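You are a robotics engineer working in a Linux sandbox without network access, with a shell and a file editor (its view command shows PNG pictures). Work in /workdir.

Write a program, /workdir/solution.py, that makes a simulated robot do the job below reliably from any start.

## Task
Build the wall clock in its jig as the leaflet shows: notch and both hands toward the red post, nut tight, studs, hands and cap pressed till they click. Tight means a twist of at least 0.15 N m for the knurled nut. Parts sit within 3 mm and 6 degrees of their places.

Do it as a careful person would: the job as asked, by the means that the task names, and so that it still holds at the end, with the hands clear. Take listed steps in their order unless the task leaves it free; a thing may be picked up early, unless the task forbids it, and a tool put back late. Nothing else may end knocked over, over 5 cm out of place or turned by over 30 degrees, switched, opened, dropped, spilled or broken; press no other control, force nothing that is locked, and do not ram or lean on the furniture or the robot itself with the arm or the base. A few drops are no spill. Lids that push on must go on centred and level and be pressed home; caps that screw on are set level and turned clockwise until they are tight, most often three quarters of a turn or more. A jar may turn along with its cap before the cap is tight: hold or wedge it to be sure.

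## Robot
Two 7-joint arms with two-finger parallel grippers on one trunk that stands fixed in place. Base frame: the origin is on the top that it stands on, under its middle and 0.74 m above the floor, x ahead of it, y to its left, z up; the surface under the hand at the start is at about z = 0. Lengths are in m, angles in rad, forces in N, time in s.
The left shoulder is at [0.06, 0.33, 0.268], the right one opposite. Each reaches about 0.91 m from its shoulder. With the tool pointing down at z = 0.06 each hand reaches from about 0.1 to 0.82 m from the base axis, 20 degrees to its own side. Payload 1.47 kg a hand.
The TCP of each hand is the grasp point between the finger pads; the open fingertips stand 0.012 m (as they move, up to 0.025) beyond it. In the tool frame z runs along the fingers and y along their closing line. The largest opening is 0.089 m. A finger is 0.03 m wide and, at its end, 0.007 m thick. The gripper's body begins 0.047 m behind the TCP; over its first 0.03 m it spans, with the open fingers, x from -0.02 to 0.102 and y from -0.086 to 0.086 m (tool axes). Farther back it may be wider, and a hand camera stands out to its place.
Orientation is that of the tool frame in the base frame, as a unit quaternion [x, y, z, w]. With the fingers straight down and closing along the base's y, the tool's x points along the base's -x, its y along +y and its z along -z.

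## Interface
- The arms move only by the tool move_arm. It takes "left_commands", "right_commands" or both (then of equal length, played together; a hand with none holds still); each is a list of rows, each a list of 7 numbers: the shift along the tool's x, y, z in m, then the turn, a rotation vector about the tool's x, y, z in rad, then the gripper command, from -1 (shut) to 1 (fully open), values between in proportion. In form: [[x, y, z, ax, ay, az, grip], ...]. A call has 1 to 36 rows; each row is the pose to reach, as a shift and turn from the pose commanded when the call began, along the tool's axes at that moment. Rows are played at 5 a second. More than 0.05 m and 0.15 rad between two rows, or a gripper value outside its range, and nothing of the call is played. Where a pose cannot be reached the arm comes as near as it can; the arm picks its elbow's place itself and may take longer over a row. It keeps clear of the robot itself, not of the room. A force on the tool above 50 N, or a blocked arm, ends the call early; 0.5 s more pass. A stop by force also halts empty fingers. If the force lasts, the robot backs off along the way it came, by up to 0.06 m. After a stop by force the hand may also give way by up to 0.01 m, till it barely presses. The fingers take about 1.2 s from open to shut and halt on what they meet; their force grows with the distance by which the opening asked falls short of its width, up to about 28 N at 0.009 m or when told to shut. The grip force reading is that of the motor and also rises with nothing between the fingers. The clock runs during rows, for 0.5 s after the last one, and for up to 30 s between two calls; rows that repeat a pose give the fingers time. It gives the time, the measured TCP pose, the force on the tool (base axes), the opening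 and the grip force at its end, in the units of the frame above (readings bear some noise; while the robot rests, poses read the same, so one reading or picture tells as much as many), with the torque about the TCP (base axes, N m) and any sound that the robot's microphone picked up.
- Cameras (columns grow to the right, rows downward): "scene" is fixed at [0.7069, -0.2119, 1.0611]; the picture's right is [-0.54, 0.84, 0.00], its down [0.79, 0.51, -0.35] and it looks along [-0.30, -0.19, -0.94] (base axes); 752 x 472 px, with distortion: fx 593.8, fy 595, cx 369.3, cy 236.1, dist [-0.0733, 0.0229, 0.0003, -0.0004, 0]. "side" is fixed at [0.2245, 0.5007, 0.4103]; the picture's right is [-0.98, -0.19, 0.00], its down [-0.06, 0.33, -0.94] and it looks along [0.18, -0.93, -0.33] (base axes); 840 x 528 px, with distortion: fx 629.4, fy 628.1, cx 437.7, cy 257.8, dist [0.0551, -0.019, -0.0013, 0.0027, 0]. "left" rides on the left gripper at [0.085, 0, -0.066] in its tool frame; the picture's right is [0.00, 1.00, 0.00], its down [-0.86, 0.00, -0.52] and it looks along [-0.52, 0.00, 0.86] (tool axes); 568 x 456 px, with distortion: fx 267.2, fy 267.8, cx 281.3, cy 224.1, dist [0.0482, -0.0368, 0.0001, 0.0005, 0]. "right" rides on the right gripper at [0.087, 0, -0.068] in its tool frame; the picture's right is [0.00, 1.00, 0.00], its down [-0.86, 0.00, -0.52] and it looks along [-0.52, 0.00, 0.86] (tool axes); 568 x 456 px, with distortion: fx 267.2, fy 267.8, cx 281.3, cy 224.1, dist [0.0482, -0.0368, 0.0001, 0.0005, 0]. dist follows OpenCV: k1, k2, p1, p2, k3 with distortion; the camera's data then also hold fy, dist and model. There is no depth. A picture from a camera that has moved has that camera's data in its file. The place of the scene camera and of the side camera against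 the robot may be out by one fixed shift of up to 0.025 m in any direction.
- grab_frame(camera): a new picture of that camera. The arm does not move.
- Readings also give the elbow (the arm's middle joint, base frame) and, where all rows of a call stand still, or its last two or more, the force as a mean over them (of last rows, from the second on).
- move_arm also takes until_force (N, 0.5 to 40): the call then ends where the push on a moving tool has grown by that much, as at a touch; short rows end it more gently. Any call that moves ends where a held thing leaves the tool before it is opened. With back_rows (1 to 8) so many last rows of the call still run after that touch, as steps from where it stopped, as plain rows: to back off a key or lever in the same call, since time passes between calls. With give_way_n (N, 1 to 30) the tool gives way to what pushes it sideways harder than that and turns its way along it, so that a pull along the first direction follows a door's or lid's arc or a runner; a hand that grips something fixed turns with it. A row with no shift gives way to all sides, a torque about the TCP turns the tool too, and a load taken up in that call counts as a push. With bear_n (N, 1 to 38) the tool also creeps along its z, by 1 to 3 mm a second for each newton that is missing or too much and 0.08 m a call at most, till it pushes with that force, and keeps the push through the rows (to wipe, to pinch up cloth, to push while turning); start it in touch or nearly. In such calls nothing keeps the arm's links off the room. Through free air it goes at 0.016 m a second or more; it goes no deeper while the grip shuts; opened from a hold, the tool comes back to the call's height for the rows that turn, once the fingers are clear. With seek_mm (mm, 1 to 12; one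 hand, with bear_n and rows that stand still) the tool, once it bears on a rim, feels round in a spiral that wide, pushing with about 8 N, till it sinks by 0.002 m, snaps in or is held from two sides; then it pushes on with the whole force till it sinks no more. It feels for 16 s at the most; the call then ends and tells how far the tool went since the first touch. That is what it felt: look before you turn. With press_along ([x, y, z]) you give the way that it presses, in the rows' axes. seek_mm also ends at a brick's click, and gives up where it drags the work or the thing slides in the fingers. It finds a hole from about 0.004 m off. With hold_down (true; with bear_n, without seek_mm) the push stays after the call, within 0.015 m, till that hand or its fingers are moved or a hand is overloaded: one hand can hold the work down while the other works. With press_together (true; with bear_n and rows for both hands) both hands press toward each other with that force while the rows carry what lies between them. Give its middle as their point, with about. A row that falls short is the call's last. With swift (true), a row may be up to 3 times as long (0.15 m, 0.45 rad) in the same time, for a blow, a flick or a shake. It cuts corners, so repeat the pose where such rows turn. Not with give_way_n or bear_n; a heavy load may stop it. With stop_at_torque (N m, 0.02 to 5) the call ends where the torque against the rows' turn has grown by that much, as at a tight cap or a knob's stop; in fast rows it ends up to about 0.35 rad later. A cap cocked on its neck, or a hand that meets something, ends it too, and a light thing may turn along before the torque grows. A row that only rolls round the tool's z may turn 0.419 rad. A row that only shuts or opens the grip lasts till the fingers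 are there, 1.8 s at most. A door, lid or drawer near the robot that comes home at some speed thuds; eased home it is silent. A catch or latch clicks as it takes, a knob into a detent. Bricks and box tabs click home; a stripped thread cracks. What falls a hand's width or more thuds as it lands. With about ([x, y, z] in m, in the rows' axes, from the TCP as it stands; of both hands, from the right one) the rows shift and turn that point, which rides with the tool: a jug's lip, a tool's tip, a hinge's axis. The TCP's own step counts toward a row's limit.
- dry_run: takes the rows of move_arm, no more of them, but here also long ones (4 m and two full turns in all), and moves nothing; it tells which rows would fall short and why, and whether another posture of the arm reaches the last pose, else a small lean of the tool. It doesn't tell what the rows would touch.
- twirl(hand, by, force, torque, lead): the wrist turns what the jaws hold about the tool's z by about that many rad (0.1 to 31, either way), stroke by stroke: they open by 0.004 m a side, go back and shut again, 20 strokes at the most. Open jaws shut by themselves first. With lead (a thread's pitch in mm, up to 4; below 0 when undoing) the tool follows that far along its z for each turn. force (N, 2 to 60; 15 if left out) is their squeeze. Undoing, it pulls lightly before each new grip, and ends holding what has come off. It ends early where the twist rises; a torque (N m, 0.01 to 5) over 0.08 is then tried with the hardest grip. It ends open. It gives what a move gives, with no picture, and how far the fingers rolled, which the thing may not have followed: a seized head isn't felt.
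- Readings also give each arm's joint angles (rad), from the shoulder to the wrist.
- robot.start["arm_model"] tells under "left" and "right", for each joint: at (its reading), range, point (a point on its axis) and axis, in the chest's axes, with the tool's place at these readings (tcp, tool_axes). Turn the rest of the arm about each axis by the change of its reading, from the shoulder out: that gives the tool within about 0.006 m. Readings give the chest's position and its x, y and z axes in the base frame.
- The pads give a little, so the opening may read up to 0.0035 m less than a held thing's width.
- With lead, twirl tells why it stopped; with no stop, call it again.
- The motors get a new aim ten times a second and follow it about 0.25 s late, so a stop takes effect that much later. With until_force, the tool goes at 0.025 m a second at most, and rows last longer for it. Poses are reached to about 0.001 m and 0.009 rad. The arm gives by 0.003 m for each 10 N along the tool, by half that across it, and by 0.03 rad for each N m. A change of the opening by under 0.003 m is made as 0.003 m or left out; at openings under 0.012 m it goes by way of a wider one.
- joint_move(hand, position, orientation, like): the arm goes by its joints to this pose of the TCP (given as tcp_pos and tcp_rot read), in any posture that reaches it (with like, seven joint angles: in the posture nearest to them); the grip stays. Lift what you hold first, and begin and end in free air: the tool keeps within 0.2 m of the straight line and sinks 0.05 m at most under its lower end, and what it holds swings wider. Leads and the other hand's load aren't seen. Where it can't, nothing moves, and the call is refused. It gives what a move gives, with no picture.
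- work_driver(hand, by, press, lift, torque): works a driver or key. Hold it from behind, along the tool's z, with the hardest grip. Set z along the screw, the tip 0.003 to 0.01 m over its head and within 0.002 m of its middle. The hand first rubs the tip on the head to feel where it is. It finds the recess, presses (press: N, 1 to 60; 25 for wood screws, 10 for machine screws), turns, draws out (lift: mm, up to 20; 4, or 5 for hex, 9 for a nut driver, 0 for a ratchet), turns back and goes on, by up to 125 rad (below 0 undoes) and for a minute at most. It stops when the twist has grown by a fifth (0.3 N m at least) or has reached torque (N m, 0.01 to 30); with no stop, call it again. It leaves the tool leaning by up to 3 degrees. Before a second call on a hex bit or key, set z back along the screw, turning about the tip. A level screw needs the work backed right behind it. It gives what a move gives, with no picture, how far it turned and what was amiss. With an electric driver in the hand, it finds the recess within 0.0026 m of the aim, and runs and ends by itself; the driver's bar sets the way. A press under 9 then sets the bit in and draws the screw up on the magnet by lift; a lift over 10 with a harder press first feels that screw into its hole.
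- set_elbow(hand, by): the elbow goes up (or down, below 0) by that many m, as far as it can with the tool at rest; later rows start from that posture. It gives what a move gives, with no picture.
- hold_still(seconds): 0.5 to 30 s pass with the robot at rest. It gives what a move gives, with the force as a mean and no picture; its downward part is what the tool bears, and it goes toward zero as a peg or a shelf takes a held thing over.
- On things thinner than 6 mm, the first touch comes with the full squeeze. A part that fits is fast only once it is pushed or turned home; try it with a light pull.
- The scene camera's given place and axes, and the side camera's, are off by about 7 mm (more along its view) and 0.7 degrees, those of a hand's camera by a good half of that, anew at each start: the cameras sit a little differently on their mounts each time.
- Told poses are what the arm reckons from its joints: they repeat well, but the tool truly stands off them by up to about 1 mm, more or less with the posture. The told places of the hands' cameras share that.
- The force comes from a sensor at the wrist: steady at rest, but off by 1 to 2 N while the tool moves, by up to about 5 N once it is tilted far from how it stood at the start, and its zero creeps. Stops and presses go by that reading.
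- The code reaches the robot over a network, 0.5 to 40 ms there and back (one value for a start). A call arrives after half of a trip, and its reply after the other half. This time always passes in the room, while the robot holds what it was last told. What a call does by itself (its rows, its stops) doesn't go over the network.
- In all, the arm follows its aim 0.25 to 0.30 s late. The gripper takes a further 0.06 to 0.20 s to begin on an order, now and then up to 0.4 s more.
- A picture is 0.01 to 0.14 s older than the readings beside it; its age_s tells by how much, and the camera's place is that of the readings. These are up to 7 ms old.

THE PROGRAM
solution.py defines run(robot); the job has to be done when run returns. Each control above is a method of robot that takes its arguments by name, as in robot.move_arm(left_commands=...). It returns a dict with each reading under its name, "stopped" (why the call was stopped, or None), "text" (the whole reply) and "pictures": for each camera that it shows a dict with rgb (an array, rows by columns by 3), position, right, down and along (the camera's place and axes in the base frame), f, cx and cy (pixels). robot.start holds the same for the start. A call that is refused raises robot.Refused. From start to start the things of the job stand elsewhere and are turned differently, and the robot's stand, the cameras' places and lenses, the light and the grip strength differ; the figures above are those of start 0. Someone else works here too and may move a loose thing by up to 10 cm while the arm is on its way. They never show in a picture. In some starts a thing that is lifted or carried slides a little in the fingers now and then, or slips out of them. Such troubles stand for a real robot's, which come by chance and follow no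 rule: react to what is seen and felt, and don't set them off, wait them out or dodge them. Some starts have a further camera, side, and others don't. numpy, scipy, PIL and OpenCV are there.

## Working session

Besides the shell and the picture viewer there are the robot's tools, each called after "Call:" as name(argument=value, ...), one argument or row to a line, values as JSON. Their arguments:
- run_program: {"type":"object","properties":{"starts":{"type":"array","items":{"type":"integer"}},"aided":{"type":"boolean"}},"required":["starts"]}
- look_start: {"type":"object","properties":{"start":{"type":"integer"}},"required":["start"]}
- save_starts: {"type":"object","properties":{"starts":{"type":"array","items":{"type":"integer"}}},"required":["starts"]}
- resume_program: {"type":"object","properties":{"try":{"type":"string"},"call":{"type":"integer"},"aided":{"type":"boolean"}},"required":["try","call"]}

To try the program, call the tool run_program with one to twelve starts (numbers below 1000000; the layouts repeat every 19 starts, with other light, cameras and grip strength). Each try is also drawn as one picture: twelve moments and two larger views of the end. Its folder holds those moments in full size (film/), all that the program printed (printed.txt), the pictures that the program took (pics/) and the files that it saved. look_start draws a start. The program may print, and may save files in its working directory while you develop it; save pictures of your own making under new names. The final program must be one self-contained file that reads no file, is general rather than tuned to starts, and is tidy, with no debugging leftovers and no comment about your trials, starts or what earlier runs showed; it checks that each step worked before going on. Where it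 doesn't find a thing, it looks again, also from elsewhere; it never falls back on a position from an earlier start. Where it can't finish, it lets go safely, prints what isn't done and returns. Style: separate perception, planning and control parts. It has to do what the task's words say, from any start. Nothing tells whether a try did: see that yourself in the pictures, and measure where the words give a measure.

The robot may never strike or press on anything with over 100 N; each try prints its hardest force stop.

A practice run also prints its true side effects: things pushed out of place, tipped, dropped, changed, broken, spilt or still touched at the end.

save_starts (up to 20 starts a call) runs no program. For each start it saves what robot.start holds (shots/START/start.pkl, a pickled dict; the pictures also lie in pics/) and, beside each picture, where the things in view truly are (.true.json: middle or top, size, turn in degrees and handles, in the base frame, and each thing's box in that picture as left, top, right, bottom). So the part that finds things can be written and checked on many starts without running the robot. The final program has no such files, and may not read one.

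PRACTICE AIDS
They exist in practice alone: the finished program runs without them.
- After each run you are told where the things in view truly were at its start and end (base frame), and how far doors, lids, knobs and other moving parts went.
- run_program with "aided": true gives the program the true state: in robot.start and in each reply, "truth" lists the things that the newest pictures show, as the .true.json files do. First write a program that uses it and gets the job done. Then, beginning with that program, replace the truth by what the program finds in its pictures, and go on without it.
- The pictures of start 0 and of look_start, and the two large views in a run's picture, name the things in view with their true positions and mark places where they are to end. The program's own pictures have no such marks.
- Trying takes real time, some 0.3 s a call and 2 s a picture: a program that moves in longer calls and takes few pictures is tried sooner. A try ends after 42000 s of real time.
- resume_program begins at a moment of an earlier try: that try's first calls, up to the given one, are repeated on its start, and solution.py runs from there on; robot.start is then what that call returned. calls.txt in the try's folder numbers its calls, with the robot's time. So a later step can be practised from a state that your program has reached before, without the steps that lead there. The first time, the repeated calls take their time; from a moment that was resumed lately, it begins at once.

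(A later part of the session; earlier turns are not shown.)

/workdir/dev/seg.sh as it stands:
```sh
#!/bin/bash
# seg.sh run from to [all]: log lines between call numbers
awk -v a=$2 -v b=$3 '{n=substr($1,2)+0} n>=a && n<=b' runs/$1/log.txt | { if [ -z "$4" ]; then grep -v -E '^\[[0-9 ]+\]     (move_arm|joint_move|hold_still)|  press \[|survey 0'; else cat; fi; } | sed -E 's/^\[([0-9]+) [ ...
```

```bash
cd /workdir && for r in 031_start3 031_start17; do echo == $r; grep -E "  press|STEP|UNCL|snap" runs/$r/log.txt | awk '/STEP 9/{on=1} /STEP 13/{on=0} on' | sed -E 's/^\[([0-9]+) [0-9]+ [0-9]+\] */\1 /; s/ +/ /g; s/([0-9]\.[0-9]{3})[0-9]+/\1/g' | cut -c1-150 | head -n 75; done
```

```text
== 031_start3
319 STEP 9 hour stud 1
397 press from [ 0.48 -0.09 0.37] True
398 press [0.4 0.3 4.8 0.01 0.05 0.02] [ 0.08 0.01 -0.3 ] False at 30.14 turn [ 0.21 -0.03 0.11]
399 press [ 0.1 -0.6 7.8 -0.09 -0.02 0.02] [ 0.08 -0.09 -0.5 ] False at 12.02 turn [0.27 0.12 0.11]
400 press [ 1.8 -0.2 10.6 -0.17 -0.19 0.01] [-0.22 -0.09 -1.1 ] False at -1.01 turn [ 0.36 -0.09 0.11]
401 press [ 1.9 0.4 13.6 -0.11 -0.11 0. ] [-0.02 -0.29 -1.4 ] False at 10.78 turn [ 0.51 -0.15 0.11]
402 press [ 1.3 -0.6 17.2 -0.07 -0.13 0.04] [ 0.88 -0.79 -1.8 ] False at 14.03 turn [ 0.81 -0.27 0.1 ]
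403 press [ 3.6 -0.4 19.1 -0.2 -0.25 0.04] [ 1.08 -1.19 -2.1 ] False at 6.56 turn [ 1.08 -0.04 0.11]
404 press [ 1.6 -0.4 21.7 -0.25 -0.23 0.06] [ 1.68 -1.69 -3.3 ] False at 6.4 turn [ 1.53 -0.23 0.06]
405 press [ 3. 0.3 24.1 -0.19 -0.13 0.04] [ 1.78 -1.89 -3.5 ] False at 12.84 turn [ 1.7 -0.03 0.06]
406 press [ 2.3 -0.6 25.2 -0.17 -0.24 0.07] [ 2.68 -2.59 -4.1 ] False at 10.78 turn [ 2.21 -0.07 0.06]
413 press from [0.58 0.41 0.47] True
414 press [ 1. 0.3 4.8 -0.03 0.03 0. ] [ 0.49 0. -0.3 ] False at 22.51 turn [0.27 0.12 0.11]
415 press [ 2.8 0.7 6.9 -0.02 -0.03 0. ] [ 0.09 0.4 -0.5 ] False at 19.0 turn [0.06 0.04 0.06]
416 press [ 1.5 -0.3 10.8 -0.06 -0.05 -0.01] [ 0.59 0. -0.9 ] False at 15.58 turn [0.42 0.06 0.06]
417 press [ 1.3 -0.7 14.1 -0.12 -0.04 0.03] [ 0.79 -0.1 -1.3 ] False at 14.49 turn [ 0.62 -0.11 0.06]
418 press [ 3.4 -0.3 14.7 -0.16 -0.11 0.02] [ 1.49 -1.1 -1.9 ] False at 10.62 turn [ 1.08 -0.04 0.06]
419 press [ 1.5 -0.9 18.3 -0.04 0. 0.03] [ 1.79 -1.3 -2.4 ] False at 20.88 turn [ 1.23 -0.1 0.06]
420 press [ 2.7 -0.8 19.8 -0.12 -0.1 0.06] [ 2.69 -2.1 -3.1 ] False at 15.02 turn [ 1.85 -0.09 -0.04]
421 press [ 3.5 -0.8 22.5 -0.12 -0.01 0.05] [ 3.49 -3. -3.7 ] False at 18.92 turn [ 2.36 -0.13 -0.04]
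422 press [ 3.8 -0.5 24.7 -0.12 -0.04 0.05] [ 3.79 -3.4 -4.5 ] False at 18.26 turn [ 2.93 -0.02 -0.04]
427 press from [0.68 0.31 0.37] True
428 press [ 1.3 0.4 3.6 0.1 0.07 -0.02] [ 0.48 0.11 -0.2 ] False at 57.01 turn [ 0.21 -0.03 0.11]
429 press [ 0.5 -0.7 7.9 -0.02 0.02 0.01] [ 0.28 0.01 -0.9 ] False at 22.62 turn [0.27 0.12 0.11]
430 press [ 1.4 -0.1 10.6 -0.04 -0.13 0. ] [ 0.48 -0.19 -1.2 ] False at 11.23 turn [ 0.47 -0.04 0.11]
431 press [ 2.7 -0.1 12.9 -0.08 -0.22 0.02] [ 0.98 -0.79 -1.4 ] False at 6.88 turn [ 0.92 -0.23 0.1 ]
432 press [ 1.7 -0.7 16.7 -0.1 -0.18 0.05] [ 1.38 -0.99 -2. ] False at 10.73 turn [ 1.17 -0.25 0.06]
433 press [ 2.4 0.4 18.7 -0.09 -0.19 0. ] [ 1.58 -1.19 -2.3 ] False at 11.63 turn [ 1.38 -0.16 -0.04]
434 press [ 2.5 -1.2 21.3 -0.06 -0.17 0.03] [ 1.78 -1.59 -2.4 ] False at 15.25 turn [ 1.6 -0.08 0.06]
435 press [ 2.6 -0.3 23.2 -0.1 -0.15 0.02] [ 2.48 -2.19 -3.4 ] False at 14.76 turn [ 1.96 -0.05 -0.04]
436 press [ 3.7 -1.9 26.2 -0.11 -0.15 0.08] [ 3.38 -3.19 -4.2 ] False at 16.24 turn [ 2.83 -0.07 0.06]
438 UNCLICKED the stud at 12 o'clock
440 STEP 10 hour stud 2
516 press from [0.45 0.11 0.07] True
517 press [ 0.1 0.3 4.3 -0.04 -0.02 0.02] [ 0.35 -0.09 -0.3 ] False at -25.28 turn [-0.04 -0.22 -0.09]
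518 press [ 0.7 0.6 7.2 0.05 -0.14 0. ] [ 0.35 0.01 -0.5 ] False at -4.21 turn [-0.15 -0.18 -0.09]
519 press [ 0.8 0.7 11.1 0.12 -0.19 -0.01] [ 0.25 0.01 -0.9 ] False at -2.7 turn [-0.38 0.17 -0.09]
520 press [ 1.1 0.4 14.1 0.01 -0.14 0.02] [ 0.75 0.31 -1.3 ] False at -14.63 turn [-0.62 -0.11 0.01]
521 press [ 3.2 0.6 16.1 0.2 -0.31 0.04] [ 0.85 0.61 -1.7 ] False at -1.06 turn [-1.04 0.07 -0.09]
522 press [ 2.6 1.6 18.5 0.1 -0.22 0.02] [ 0.75 1.21 -1.7 ] False at -11.13 turn [-1.04 0.07 -0.09]
523 press [ 1.3 1.3 21.8 0.11 -0.21 0. ] [ 1.05 1.31 -2.7 ] False at -11.92 turn [-1.45 -0.01 -0.09]
524 move_arm p [489.7 454.3 93.4] OFF [ 4.36 -7.57 -17.04] 0.031 F [ 2.8 0. 23.6] w 88.8 heard: snap
524 press [ 2.7 0.4 23.8 0.11 -0.15 0.06] [ 1.65 1.61 -3.4 ] True at -14.7 turn [-2.17 0.05 -0.09]
528 STEP 11 hour stud 3
626 press from [0.48 0.28 0.27] True
627 press [ 0. 0.3 3.7 -0.05 0.02 0.01] [-0.32 -0.22 -0.3 ] False at 7.0 turn [0.26 0.13 0.16]
628 press [ 0.6 -0.6 6.9 -0.03 -0.02 -0.01] [-0.42 -0.42 -0.6 ] False at 20.14 turn [ 0.38 -0.17 0.16]
629 press [-0.4 0.6 10.2 0.01 -0.02 0.01] [-0.42 -0.32 -0.7 ] False at 23.04 turn [ 0.48 -0.21 0.16]
630 press [-0.3 -0.2 13.4 0. -0.02 0.01] [-0.42 -0.22 -1.2 ] False at 22.57 turn [ 0.63 -0.15 0.27]
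631 press [-0.6 -2. 16.5 -0.03 0.04 0.04] [-1.12 -0.92 -1.7 ] False at 19.69 turn [ 1.3 -0.06 0.27]
632 press [ 0.1 -1.5 18.7 0.01 -0.01 0. ] [-1.52 -1.22 -2.5 ] False at 22.63 turn [ 1.55 -0.04 0.27]
633 press [-1.1 -0.3 21.6 -0.02 0.01 0.03] [-1.82 -1.82 -3. ] False at 20.81 turn [ 1.93 -0.32 0.27]
634 press [-0.1 -0.8 23.9 -0.07 0.06 0.02] [-2.22 -2.22 -4.1 ] False at 17.67 turn [ 2.64 -0.12 0.16]
639 press from [0.88 0.58 0.27] True
640 press [ 1.1 0.7 3.3 0. -0.01 -0.01] [ 0.38 0.28 -0.4 ] False at 17.92 turn [0.15 0.18 0.16]
641 press [ 0.9 -0.3 7. -0.07 0.05 -0.01] [ 0.28 -0.02 -0.7 ] False at 8.18 turn [ 0.27 -0.12 0.27]
642 press [-0.1 0.9 10.5 -0.04 0.06 0. ] [ 0.18 -0.12 -1.1 ] False at 13.65 turn [ 0.38 -0.17 0.27]
643 press [-0.5 0. 14. -0.11 0.07 -0.1 ] [ 0.18 -0.42 -1.8 ] False at 12.42 turn [ 0.63 -0.15 0.01]
644 press [-0.3 -1.1 16.8 -0.09 0.05 0.03] [-0.02 -0.42 -1.8 ] False at 16.08 turn [0.83 0.02 0.16]
645 press [-0.6 -1.5 20.3 -0.09 0.09 0.04] [-0.62 -0.82 -2.3 ] False at 15.88 turn [1.23 0.09 0.27]
646 press [ 1.7 -0.4 21.2 -0.09 0.11 0.01] [-0.92 -1.12 -2.8 ] False at 13.86 turn [ 1.61 -0.19 0.27]
647 press [ 0.2 -0.5 23.3 -0.14 0.17 0.01] [-1.22 -1.02 -3.6 ] False at 11.85 turn [1.96 0.04 0.16]
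648 press [-1.7 -0.8 27.5 -0.09 0.16 0.05] [-1.62 -1.72 -4.3 ] False at 15.6 turn [ 2.59 -0.22 0.27]
654 press from [-0.02 0.88 0.17] True
655 press [ 0.6 0.9 3.5 -0.1 0.02 -0.01] [-0.05 0.61 -0.2 ] False at -7.21 turn [ 0.15 0.18 -0.2 ]
656 press [ 0.3 -0.3 6.8 -0.08 -0.02 0. ] [-0.25 0.41 -0.4 ] False at 14.96 turn [ 0.27 -0.12 -0.2 ]
657 press [-0.6 0.9 10.1 -0.05 -0.01 0. ] [-0.25 -0.19 -1. ] False at 18.08 turn [ 0.38 -0.17 -0.2 ]
658 press [ 0.9 -1.1 13.1 -0.07 -0.03 0. ] [-0.45 -0.29 -1.4 ] False at 19.16 turn [ 0.62 0.11 -0.09]
659 press [-0.8 -1.3 16.1 -0.12 0.01 0.04] [-0.85 -0.79 -1.7 ] False at 16.74 turn [ 0.95 -0.28 -0.09]
660 press [-0.3 -1.1 19.2 -0.04 -0.01 0.04] [-1.15 -1.09 -2.2 ] False at 20.76 turn [ 1.25 -0.16 -0.09]
661 press [-0.9 0.4 21.5 -0.11 0.09 0.03] [-1.65 -1.29 -3.3 ] False at 14.8 turn [ 1.66 -0.08 -0.2 ]
662 press [-1.8 -0.5 25.7 -0.11 0.05 0.03] [-1.75 -1.69 -4. ] False at 17.63 turn [ 2.19 -0.3 -0.2 ]
664 UNCLICKED the stud at 3 o'clock
666 STEP 12 hour stud 4
717 press from [0.65 0.28 0.37] True
== 031_start17
371 STEP 9 hour stud 1
435 press from [ 0.14 -0.09 0.77] True
436 press [ 0.1 -0.6 3.4 0.09 -0.05 0. ] [-0.36 -0.09 -0.3 ] False at 51.76 turn [0.15 0.17 0.03]
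437 press [-0.7 0.1 7.2 -0.01 0.06 0.01] [-0.46 -0.39 -0.8 ] False at 15.11 turn [ 0.32 -0.02 0.03]
438 press [ 0.4 -1.5 10.4 -0.01 0.01 -0.02] [-0.76 -0.59 -1.2 ] False at 20.84 turn [ 0.57 -0. 0.03]
439 press [-0.4 -0.3 13.5 0.01 0.06 -0.01] [-1.16 -0.79 -1.5 ] False at 19.05 turn [ 0.87 0.13 -0.08]
440 press [-0.1 -1.6 15.3 -0.1 0.14 0.01] [-1.86 -1.09 -2.3 ] False at 11.16 turn [ 1.27 -0.41 0.03]
441 press [ 0.5 -1.6 18.3 -0.05 0.09 -0.01] [-2.16 -1.29 -2.7 ] False at 16.34 turn [ 1.46 -0.24 0.07]
442 move_arm p [ 403.2 -418.1 94. ] OFF [ 4.85 -3.13 -11.25] 0.018 F [ 0.1 -0.2 20.7] w 88.1 heard: snap
442 press [-0.5 -0.7 20.3 0.02 0. -0.04] [-2.36 -1.59 -3.5 ] True at 22.43 turn [ 2.08 -0.25 0.07]
446 STEP 10 hour stud 2
509 press from [-0.06 0.09 0.47] True
510 press [ 0.4 0. 3.1 -0.04 -0.08 0. ] [-0.26 0.19 -0.2 ] False at 4.99 turn [-0.17 -0.08 0.08]
511 press [ 1. 0. 7.5 -0.05 -0.04 -0.02] [-0.26 0.09 -0.6 ] False at -13.98 turn [-0.15 0.18 0.08]
512 press [ 1.8 -0.2 10.2 -0.09 -0.11 -0.02] [-0.16 -0.11 -0.9 ] False at -9.21 turn [-0.32 -0.02 0.08]
513 press [ 0.7 -1. 13.9 -0.08 -0.06 0. ] [-0.06 -0.11 -1.5 ] False at -15.23 turn [-0.32 -0.02 0.08]
514 press [ 1.5 -0.9 15.4 -0.12 -0.1 -0.02] [ 0.44 -0.61 -1.8 ] False at -12.58 turn [-0.83 0.02 0.08]
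515 press [ 2.5 -1.2 17.3 -0.21 -0.2 -0.02] [ 0.64 -1.01 -2.1 ] False at -6.5 turn [-1.08 0.04 0.08]
516 press [ 2.6 -0.1 20.7 -0.13 -0.14 -0.03] [ 0.94 -1.31 -2.6 ] False at -13.21 turn [-1.3 -0.05 0.08]
517 press [ 2.6 -1.6 23.7 -0.21 -0.24 0.03] [ 1.54 -1.61 -3.4 ] False at -9.46 turn [-1.79 0.24 0.08]
518 press [ 1.4 -1.4 26.4 -0.19 -0.19 0.02] [ 1.94 -2.21 -3.8 ] False at -12.01 turn [-2.21 0.06 0.08]
519 press [ 4.2 -2.4 28.3 -0.2 -0.33 0.02] [ 2.84 -3.21 -4.2 ] False at -10.18 turn [-2.62 0.14 -0.03]
524 press from [ 0.04 -0.41 0.37] True
525 press [ 0.6 0. 3.4 0.03 -0.02 -0.02] [-0.46 -0.31 -0.1 ] False at -24.92 turn [-0.12 -0.19 -0.03]
526 press [ 1. 0.1 7.5 -0.03 -0.1 -0.02] [-0.46 -0.21 -0.5 ] False at -10.04 turn [-0.21 0.03 0.08]
527 press [ 0.4 -1.4 10.8 -0.11 -0.14 0.01] [ 0.04 -0.51 -0.9 ] False at -6.4 turn [-0.32 -0.02 -0.03]
528 press [ 2.4 -0.1 13.2 -0.11 -0.16 -0.03] [ 0.24 -0.61 -1.2 ] False at -8.54 turn [-0.51 0.15 0.08]
529 press [ 0.9 -0.5 15.9 -0.19 -0.22 -0.01] [ 0.54 -0.91 -1.4 ] False at -3.77 turn [-0.77 0.17 -0.03]
530 press [ 2. -1. 18.2 -0.18 -0.25 -0.03] [ 0.64 -1.01 -1.6 ] False at -6.05 turn [-0.87 0.12 -0.03]
531 press [ 2.1 -0.3 20.9 -0.23 -0.3 -0.01] [ 1.04 -1.81 -2.3 ] False at -4.33 turn [-1.3 -0.05 -0.03]
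532 press [ 1.7 -1.2 24.6 -0.16 -0.17 0.03] [ 1.24 -2.01 -2.7 ] False at -12.82 turn [-1.4 -0.1 -0.03]
533 press [ 3.2 -1.5 26.2 -0.17 -0.28 0.04] [ 1.84 -2.31 -3.2 ] False at -10.75 turn [-1.75 0.13 -0.03]
534 press [ 2.8 -2.4 28.6 -0.19 -0.3 0.04] [ 3.04 -3.41 -3.8 ] False at -10.81 turn [-2.41 0.23 -0.03]
535 press [ 2.1 -0.8 31.2 -0.32 -0.39 0.01] [ 3.44 -3.81 -3.9 ] False at -5.96 turn [-2.72 0.1 -0.18]
536 press [ 1.9 -0.2 35. -0.25 -0.35 0. ] [ 3.44 -3.91 -3.9 ] False at -9.6 turn [-2.79 -0.05 -0.18]
537 move_arm p [ 458.3 -419.9 92.6] OFF [ -6.61 -9.62 -25.38] 0.055 F [ 4.1 -0.6 37.9] w 89.6 heard: snap
537 press [ 3.6 -0.5 37.5 -0.34 -0.44 0.05] [ 3.44 -3.61 -4.5 ] True at -7.51 turn [-3.28 0.24 -0.28]
541 STEP 11 hour stud 3
608 press from [ 0.17 -0.39 0.77] True
609 press [ 0.5 -0.2 3. 0.01 -0.03 0.01] [ 0.07 -0.09 -0.3 ] False at 23.58 turn [ 0.23 0.23 -0.03]
610 press [0.9 0.8 6.5 0.04 0.02 0.02] [ 0.17 -0.29 -0.5 ] False at 14.46 turn [ 0.27 0.12 -0.13]
611 press [ 0.4 -0.4 9. -0.01 0. 0.01] [-0.13 0.01 -0.7 ] False at 21.04 turn [ 0.42 0.06 -0.03]
612 press [-0.2 1. 12.1 0.09 0.01 -0.02] [-0.43 0.41 -1.1 ] False at 16.3 turn [ 0.74 0.19 -0.13]
613 press [-1. -0.9 14.7 0.14 0.1 -0.03] [-0.83 0.81 -2. ] False at 9.68 turn [ 1.06 0.33 -0.03]
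614 press [ 0.7 1.7 17.7 0.16 0.09 -0.04] [-1.13 0.91 -2.3 ] False at 11.72 turn [ 1.3 0.05 -0.13]
615 press [-0.6 0.4 20.9 0.04 -0.01 -0.02] [-1.63 1.11 -2.8 ] False at 20.61 turn [ 1.55 0.04 -0.18]
616 press [ 0. 1.5 23.1 0.09 0.01 -0.07] [-1.93 1.61 -3.5 ] False at 18.73 turn [ 2.29 0.35 -0.18]
617 press [-0.5 0.2 25.6 0.11 0.08 -0.05] [-2.33 2.71 -4.4 ] False at 16.17 turn [ 2.86 0.46 -0.03]
623 press from [-0.33 0.01 0.67] True
624 press [ 1.2 -0.3 3. 0.04 0.01 0. ] [-0.58 0.15 -0.1 ] False at 4.42 turn [ 0.26 -0.13 -0.28]
625 press [-0.4 -0.1 7.2 0.03 0.08 -0.01] [-0.58 0.15 -0.5 ] False at 10.73 turn [ 0.3 -0.24 -0.28]
626 press [-0.4 -0.1 10.7 0.05 0.02 -0.01] [-0.38 0.25 -0.9 ] False at 16.8 turn [ 0.53 0.11 -0.13]
627 press [ 0.1 0.9 12.5 0.1 0.04 -0.01] [-0.48 0.25 -1.2 ] False at 13.87 turn [ 0.62 -0.1 -0.28]
628 press [-0.3 1.5 16.4 0.11 0.06 -0.05] [-1.08 0.85 -1.7 ] False at 14.91 turn [ 1.06 0.33 -0.28]
629 press [ 0. 1.5 18.9 0.02 -0.06 -0.04] [-1.48 1.25 -2.1 ] False at 23.43 turn [ 1.36 0.2 -0.28]
630 press [-0.2 0.9 21. 0.04 0.02 -0.02] [-2.08 1.75 -2.7 ] False at 19.64 turn [ 2.06 0. -0.18]
631 press [ 1.5 0.5 22.2 0.07 0. -0.03] [-2.18 2.05 -3.5 ] False at 18.47 turn [ 2.49 0.18 -0.18]
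632 press [ 1.7 -4.5 19.6 -0.68 -0.73 -0.02] [-1.18 0.95 -4.8 ] False at 68.89 turn [4.14 0.37 0.08]
637 press from [0.07 0.01 0.87] True
638 press [ 1. 0.3 2.9 -0.1 -0.09 0.03] [-0.33 0.11 -0.3 ] False at 65.04 turn [ 0.17 0.08 -0.03]
639 press [0.6 1.3 7.2 0.04 0. 0.03] [-0.43 0.51 -0.7 ] False at 18.18 turn [ 0.36 -0.09 -0.13]
640 press [0.4 0.2 9.1 0.01 0. 0.01] [-0.63 0.81 -1. ] False at 20.15 turn [ 0.53 0.11 -0.13]
641 press [-1.7 0.4 13.6 0.03 0.08 -0.01] [-0.73 0.71 -1.4 ] False at 16.95 turn [ 0.7 0.3 -0.03]
642 press [ 0.2 1.3 15.8 0.11 0.11 -0.01] [-1.33 1.11 -2. ] False at 11.98 turn [ 1.1 0.22 -0.13]
643 press [ 0.5 -0.4 17.4 0.04 0.08 -0.01] [-1.53 1.31 -2.3 ] False at 15.74 turn [ 1.4 0.1 -0.13]
644 press [ 0.5 1.2 20.5 0.05 0.08 0. ] [-1.73 1.61 -3. ] False at 16.99 turn [ 1.81 0.02 -0.18]
645 press [-1. 1.6 23.4 0.07 0.08 -0.04] [-2.13 1.91 -3.8 ] False at 17.71 turn [ 2.14 0.41 -0.03]
646 press [ 0.1 0.2 23.3 -0.33 -0.28 0.01] [-2.33 1.81 -4.6 ] False at 39.69 turn [ 3.77 0.09 -0.07]
648 UNCLICKED the stud at 3 o'clock
650 STEP 12 hour stud 4
```

```bash
cd /workdir && W=200 bash dev/seg.sh 031_start3 760 900;  grep -E "  press " runs/031_start3/log.txt | tail -n 12 | cut -c1-150; W=200 bash dev/seg.sh 031_start17 650 900
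```

```text
760 TRUTH hour stud tool [-0.6 0.6 -1. ] jig [-0.6 0.6 1. ] yaw 47 tilt 0 0 [0.067, 0.083]
760 STEP 13 the hour hand
770 part hour hand [-0.51 -0.05 0.82] -0.053 0.819 lean 8.537e-07
770 TRUTH short hour hand tool [-1.6 -0.1 0.3] jig [ 0.1 1.6 -0.3] yaw 0 tilt 0 0 [0.022, 0.029]
772 take: touched False short 0.12
774 held [-0.01 0.31 25.38] 14.0
780 in hand hour hand [-0.31 0.39 -0.1 ] [ 0.060 0.271 -0.406] 0.758
780 TRUTH short hour hand tool [-1.4 0.2 0.5] jig [-1.4 -0.2 -0.5] yaw -1 tilt 0 0 [0.126, 0.134]
782 insert hour hand offset [ 0.1 -0.02] -0.07 stop 92.02 True
783 seek [-0.12 -0.95] 87.32
791 shaft [-0.2 -0.16 -1.3 ] 0.470 2
791 seated hour hand [-0.76 -1.05 -1.71] -2.002 0.646
791 TRUTH short hour hand tool [-1.9 0.3 1. ] jig [-1.4 -1.6 -0.5] yaw -2 tilt 5 0 [0.082, 0.096]
792 NO WAY 12 0
792 TROUBLE the hour hand the arm found no way to a part that is to be pressed
792 TROUBLE the hour hand the hour hand is lost
792 TROUBLE the hour hand the hour hand is lost
792 SKIPPED the hour hand
792 STEP 14 the minute hand
800 part minute hand [-0.74 -0.13 1.09] -0.041 0.862 lean 8.537e-07
800 TRUTH long minute hand tool [-1.1 -0.1 0.6] jig [ 0.1 1.1 -0.6] yaw 0 tilt 0 0 [0.022, 0.029]
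803 take: touched False short 0.12
805 held [-0.05 -0.06 25.31] 14.0
811 in hand minute hand [-0.79 0.2 0.51] [-0.013 -0.144 -0.767] 0.805
811 TRUTH long minute hand tool [-1.1 0.1 0.4] jig [-1.1 -0.1 -0.4] yaw -1 tilt 0 0 [0.126, 0.134]
817 insert minute hand offset [-0.06 0.23] -0.07 stop 104.99 True
818 seek [ 0.36 -1.2 ] 94.7
826 seated minute hand [-0.49 -1.23 -1.62] -0.841 0.490
826 TRUTH long minute hand tool [-2. 0.2 1. ] jig [-1.5 -1.6 -0.5] yaw -1 tilt 5 0 [0.088, 0.103]
827 NO WAY 12 0
827 TROUBLE the minute hand the arm found no way to a part that is to be pressed
827 TROUBLE the minute hand the minute hand is lost
827 TROUBLE the minute hand the minute hand is lost
827 SKIPPED the minute hand
827 STEP 15 the cap
833 inspect cap 2 [ 0.17 0.55 -0.48] [0. 0. 1.] 0.058
833 TRUTH white cap tool [-0. -0.4 -0.7] jig [-0.3 0.2 0.7] yaw -108 tilt 0 0 [0.0, 0.011]
841 relocate [ 0.26 -0.25 0.71] [ 0. -0. -0.] 0.070
841 TRUTH white cap tool [ 0. -0.7 0. ] jig [-0.7 0.2 -0. ] yaw -108 tilt 0 0 [0.0, 0.011]
844 take: touched True short -1.98
847 held [ 0.43 -0.09 25.49] 12.7
853 TRUTH white cap tool [-0.1 0.1 -0.1] jig [ 0.1 -0.1 0.1] yaw -137 tilt 0 0 [0.126, 0.137]
858 insert cap offset [-0.07 -0.19] -0.01 stop 104.51 True
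859 seek [-0.46 1.17] 101.91
867 seated cap [-0.06 -0.62 1.33] 2.708e-13 0.705
867 TRUTH white cap tool [-1.7 -0.2 -1.1] jig [-1.1 -0.9 1.5] yaw -48 tilt 5 0 [0.101, 0.114]
874 press from [1.13 0.23 0.1 ] True
891 seated cap [-0.87 -0.76 -0.36] -2.714e-14 0.647
891 TRUTH white cap tool [-0.8 -1.2 -0.3] jig [-1.1 -0.9 0.5] yaw -48 tilt 0 0 [0.1, 0.111]
892 NOT DONE the stud at 12 o'clock: no click was heard
892 NOT DONE the stud at 3 o'clock: no click was heard
892 NOT DONE the stud at 6 o'clock: no click was heard
892 END
[755 1172 1311]   press [ 0.2   0.4  29.9   0.18  0.19 -0.04] [-2.46  3.05 -3.8 ] False at 12.46 turn [ 2.55  0.32 -0.04]
[756 1174 1315]   press [ 0.6   0.1  33.4   0.09  0.15 -0.03] [-2.36  3.05 -4.2 ] False at 15.92 turn [ 3.36  0.15 -0.04]
[874 1326 1461]   press from [1.13 0.23 0.1 ] True
[875 1327 1464]   press [-0.2   0.2   5.2   0.   -0.02  0.  ] [ 0.2   0.04 -0.1 ] False at -0.99 turn [-0.    0.11 -0.02]
[876 1328 1467]   press [ 1.    0.6   7.2   0.06 -0.03  0.  ] [ 0.3  -0.06 -0.2 ] False at 6.29 turn [-0.11 -0.12 -0.02]
[877 1329 1470]   press [ 1.1   0.   10.5   0.   -0.04 -0.01] [ 0.1   0.04 -0.3 ] False at -0.01 turn [-0.12  0.11 -0.02]
[878 1330 1474]   press [-0.3   0.6  15.6  -0.01  0.04  0.  ] [ 0.5  -0.06 -0.5 ] False at -1.56 turn [ 0.12 -0.23 -0.02]
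[879 1332 1477]   press [ 0.5  -0.4  18.6  -0.05  0.01  0.  ] [ 0.2   0.14 -0.6 ] False at -2.15 turn [0.11 0.   0.09]
[880 1333 1480]   press [-0.7  -0.3  23.7   0.01  0.03  0.  ] [ 0.5   0.24 -0.7 ] False at 0.74 turn [-0.11 -0.23  0.09]
[881 1334 1483]   press [ 2.1   1.3  25.5   0.01 -0.08  0.  ] [ 0.1   0.04 -0.7 ] False at -0.86 turn [ 0.12 -0.23 -0.02]
[882 1335 1487]   press [-0.1  -0.2  29.7  -0.04  0.01  0.  ] [ 0.2   0.24 -0.9 ] False at -1.18 turn [ 0.   -0.34  0.09]
[883 1336 1490]   press [ 1.4   1.1  31.9   0.04 -0.05 -0.01] [ 0.4   0.14 -1.6 ] True at 0.41 turn [-0.11 -0.34 -0.02]
650 TRUTH hour stud tool [ 1.3 1.9 -1. ] jig [ 1.3 -1.9 1. ] yaw 66 tilt 0 0 [0.067, 0.083]
650 STEP 12 hour stud 4
650 NO WAY 36 0
654 NO WAY 18 0
657 inspect stud 2 [-0.42 0.33 -0.42] [ 0.906 0.422 -0.019] 0.033
657 TRUTH hour stud tool [ 0.1 -0. -1. ] jig [-0.5 0.4 0.7] yaw -134 tilt 92 91 [0.0, 0.012]
657 TROUBLE hour stud 4 the fingers cannot get at a stud
658 NO WAY 36 0
661 NO WAY 18 0
664 inspect stud 2 [0.45 0.31 0.26] [ 0.907 0.419 -0.019] 0.029
664 TRUTH hour stud tool [-0.1 0.2 -0.5] jig [0. 0.3 0.4] yaw -134 tilt 92 91 [0.0, 0.012]
664 TROUBLE hour stud 4 the fingers cannot get at a stud
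665 NO WAY 36 0
668 NO WAY 18 0
671 inspect stud 2 [-0.56 -0.26 -0.1 ] [ 0.893 0.449 -0.022] 0.033
671 TRUTH hour stud tool [ 0.3 -0.1 -0.9] jig [-0.6 0.4 0.5] yaw -60 tilt 92 91 [0.0, 0.012]
671 TROUBLE hour stud 4 the fingers cannot get at a stud
672 SKIPPED hour stud 4
672 STEP 13 the hour hand
675 refused it found no way there; nothing moved [ 0.565 -0.307 -0.176 2.595 1.4 0.361 0.826] [ 0.805 -0.072 -0.377 2.429 2.619 -0.820 1.427]
684 part hour hand [0.35 0.69 1.71] -0.079 0.957 lean 11.459
684 TRUTH short hour hand tool [-0.6 -0.3 1.4] jig [ 0.3 0.8 -1.2] yaw 0 tilt 0 0 [0.022, 0.029]
686 take: touched False short -0.16
688 held [ 9.23 0.16 25.88] 13.9
692 refused it found no way there; nothing moved [ 0.935 -0.367 -0.447 2.672 2.655 -0.806 1.637] [ 0.376 -0.326 -0.242 2.631 1.441 -0.037 1.805]
694 refused it found no way there; nothing moved [ 0.651 -0.347 -0.337 2.66 2.032 -0.421 1.744] [ 0.376 -0.326 -0.242 2.631 1.441 -0.037 1.805]
697 refused it found no way there; nothing moved [ 0.358 -0.325 -0.227 2.628 1.461 -0.03 1.789] [-0.232 -0.276 0.001 2.587 0.250 0.741 1.946]
702 in hand hour hand [ 0.52 -0.14 -0.4 ] [0.033 0.335 0.470] 0.893
702 TRUTH short hour hand tool [0. 0.4 2.2] jig [-0.4 -0.4 -2.1] yaw 0 tilt 0 0 [0.126, 0.133]
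709 insert hour hand offset [ 0.25 -0.14] -0.02 stop 93.21 True
710 seek [1.31 0.15] 88.06
718 shaft [ 0.69 -0.09 -0.46] 0.666 2
718 seated hour hand [-0.93 0.16 -1.36] 0.256 0.656
718 TRUTH short hour hand tool [-0.5 0.4 0.6] jig [-0.2 -0.7 -0.5] yaw 1 tilt 5 0 [0.082, 0.096]
719 NO WAY 12 0
719 TROUBLE the hour hand the arm found no way to a part that is to be pressed
719 TROUBLE the hour hand the hour hand is lost
719 TROUBLE the hour hand the hour hand is lost
719 SKIPPED the hour hand
719 STEP 14 the minute hand
729 part minute hand [0. 0.25 1.16] -0.060 0.970 lean 34.377
729 TRUTH long minute hand tool [-1.2 -1.3 -0. ] jig [ 1.3 1. -0.7] yaw 0 tilt 0 0 [0.022, 0.029]
733 take: touched False short 0.23
735 held [-13.99 -0.12 25.97] 13.9
738 refused it found no way there; nothing moved [-0.169 0.14 0.077 2.615 -2.686 -0.92 0.318] [-0.048 0.133 0.036 2.369 -1.536 0.229 1.455]
744 in hand minute hand [-0.34 -0.11 0.34] [-0.012 -0.036 0.645] 0.897
744 TRUTH long minute hand tool [-0.2 0.2 0.8] jig [ 0.3 -0.2 -0.8] yaw 1 tilt 1 0 [0.126, 0.134]
746 insert minute hand offset [0.04 0.09] -0.06 stop 99.66 True
747 seek [-0.79 -1.71] 94.64
755 seated minute hand [-0.33 -1.9 -0.17] 0.729 0.521
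755 TRUTH long minute hand tool [-1.6 1.3 0.9] jig [-0.3 -2.2 -0.5] yaw -2 tilt 5 0 [0.088, 0.103]
756 NO WAY 12 0
756 TROUBLE the minute hand the arm found no way to a part that is to be pressed
756 TROUBLE the minute hand the minute hand is lost
756 TROUBLE the minute hand the minute hand is lost
756 SKIPPED the minute hand
756 STEP 15 the cap
762 inspect cap 2 [-0.02 -0.28 0.42] [ 0. -0. 1.] 0.032
762 TRUTH white cap tool [ 0.6 1.4 -0.6] jig [ 1.5 -0.4 0.5] yaw 126 tilt 0 0 [0.0, 0.011]
770 relocate [-0.31 -0.11 0.3 ] [-0. -0. -0.] 0.180
770 TRUTH white cap tool [ 37.7 -50. -0.3] jig [-8.7 62. 0.2] yaw 126 tilt 0 0 [0.0, 0.011]
773 take: touched True short -1.78
778 TROUBLE the cap the fingers missed the cap
785 inspect cap 2 [3.43 5.21 0.05] [-0. 0. 1.] 0.322
785 TRUTH white cap tool [61.1 13.4 -8.9] jig [-2.3 63.1 0.4] yaw 126 tilt 0 0 [0.0, 0.011]
796 found cap [415.93 -65.36 5.84] [ 0. -0. 1.] 0.012
796 missing []
802 inspect cap 2 [ 0.32 -0.18 -0.63] [0. 0. 1.] 0.025
802 TRUTH white cap tool [-1.4 0.4 -0.6] jig [ 1.2 -0.6 0.8] yaw 126 tilt 0 0 [0.0, 0.011]
810 relocate [-0.21 0.05 0.42] [ 0. 0. -0.] 0.122
810 TRUTH white cap tool [-1. 0.5 -0.4] jig [ 1.1 -0.4 0.4] yaw 126 tilt 0 0 [0.0, 0.011]
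814 take: touched True short -1.48
817 held [-0. -0.36 26.07] 12.8
823 TRUTH white cap tool [-1.6 0.7 0.8] jig [ 0.7 -1.6 -0.8] yaw 126 tilt 0 0 [0.127, 0.138]
825 insert cap offset [-0.09 0.19] 0.02 stop 105.33 True
826 seek [-1.19 -0.29] 101.83
834 seated cap [ 0.7 -1.13 0.3 ] 9.186e-13 0.647
834 TRUTH white cap tool [-2.4 -0.9 -1. ] jig [ 0.8 -2.1 1.5] yaw -145 tilt 5 0 [0.101, 0.114]
839 press from [0.4 0.02 0.8 ] True
855 seated cap [ 0.06 -1.16 -1.26] 1.474e-13 0.735
855 TRUTH white cap tool [-2. 1.2 -0. ] jig [ 0.8 -2.1 0.5] yaw -145 tilt 0 0 [0.1, 0.111]
856 NOT DONE the stud at 3 o'clock: no click was heard
856 END
```

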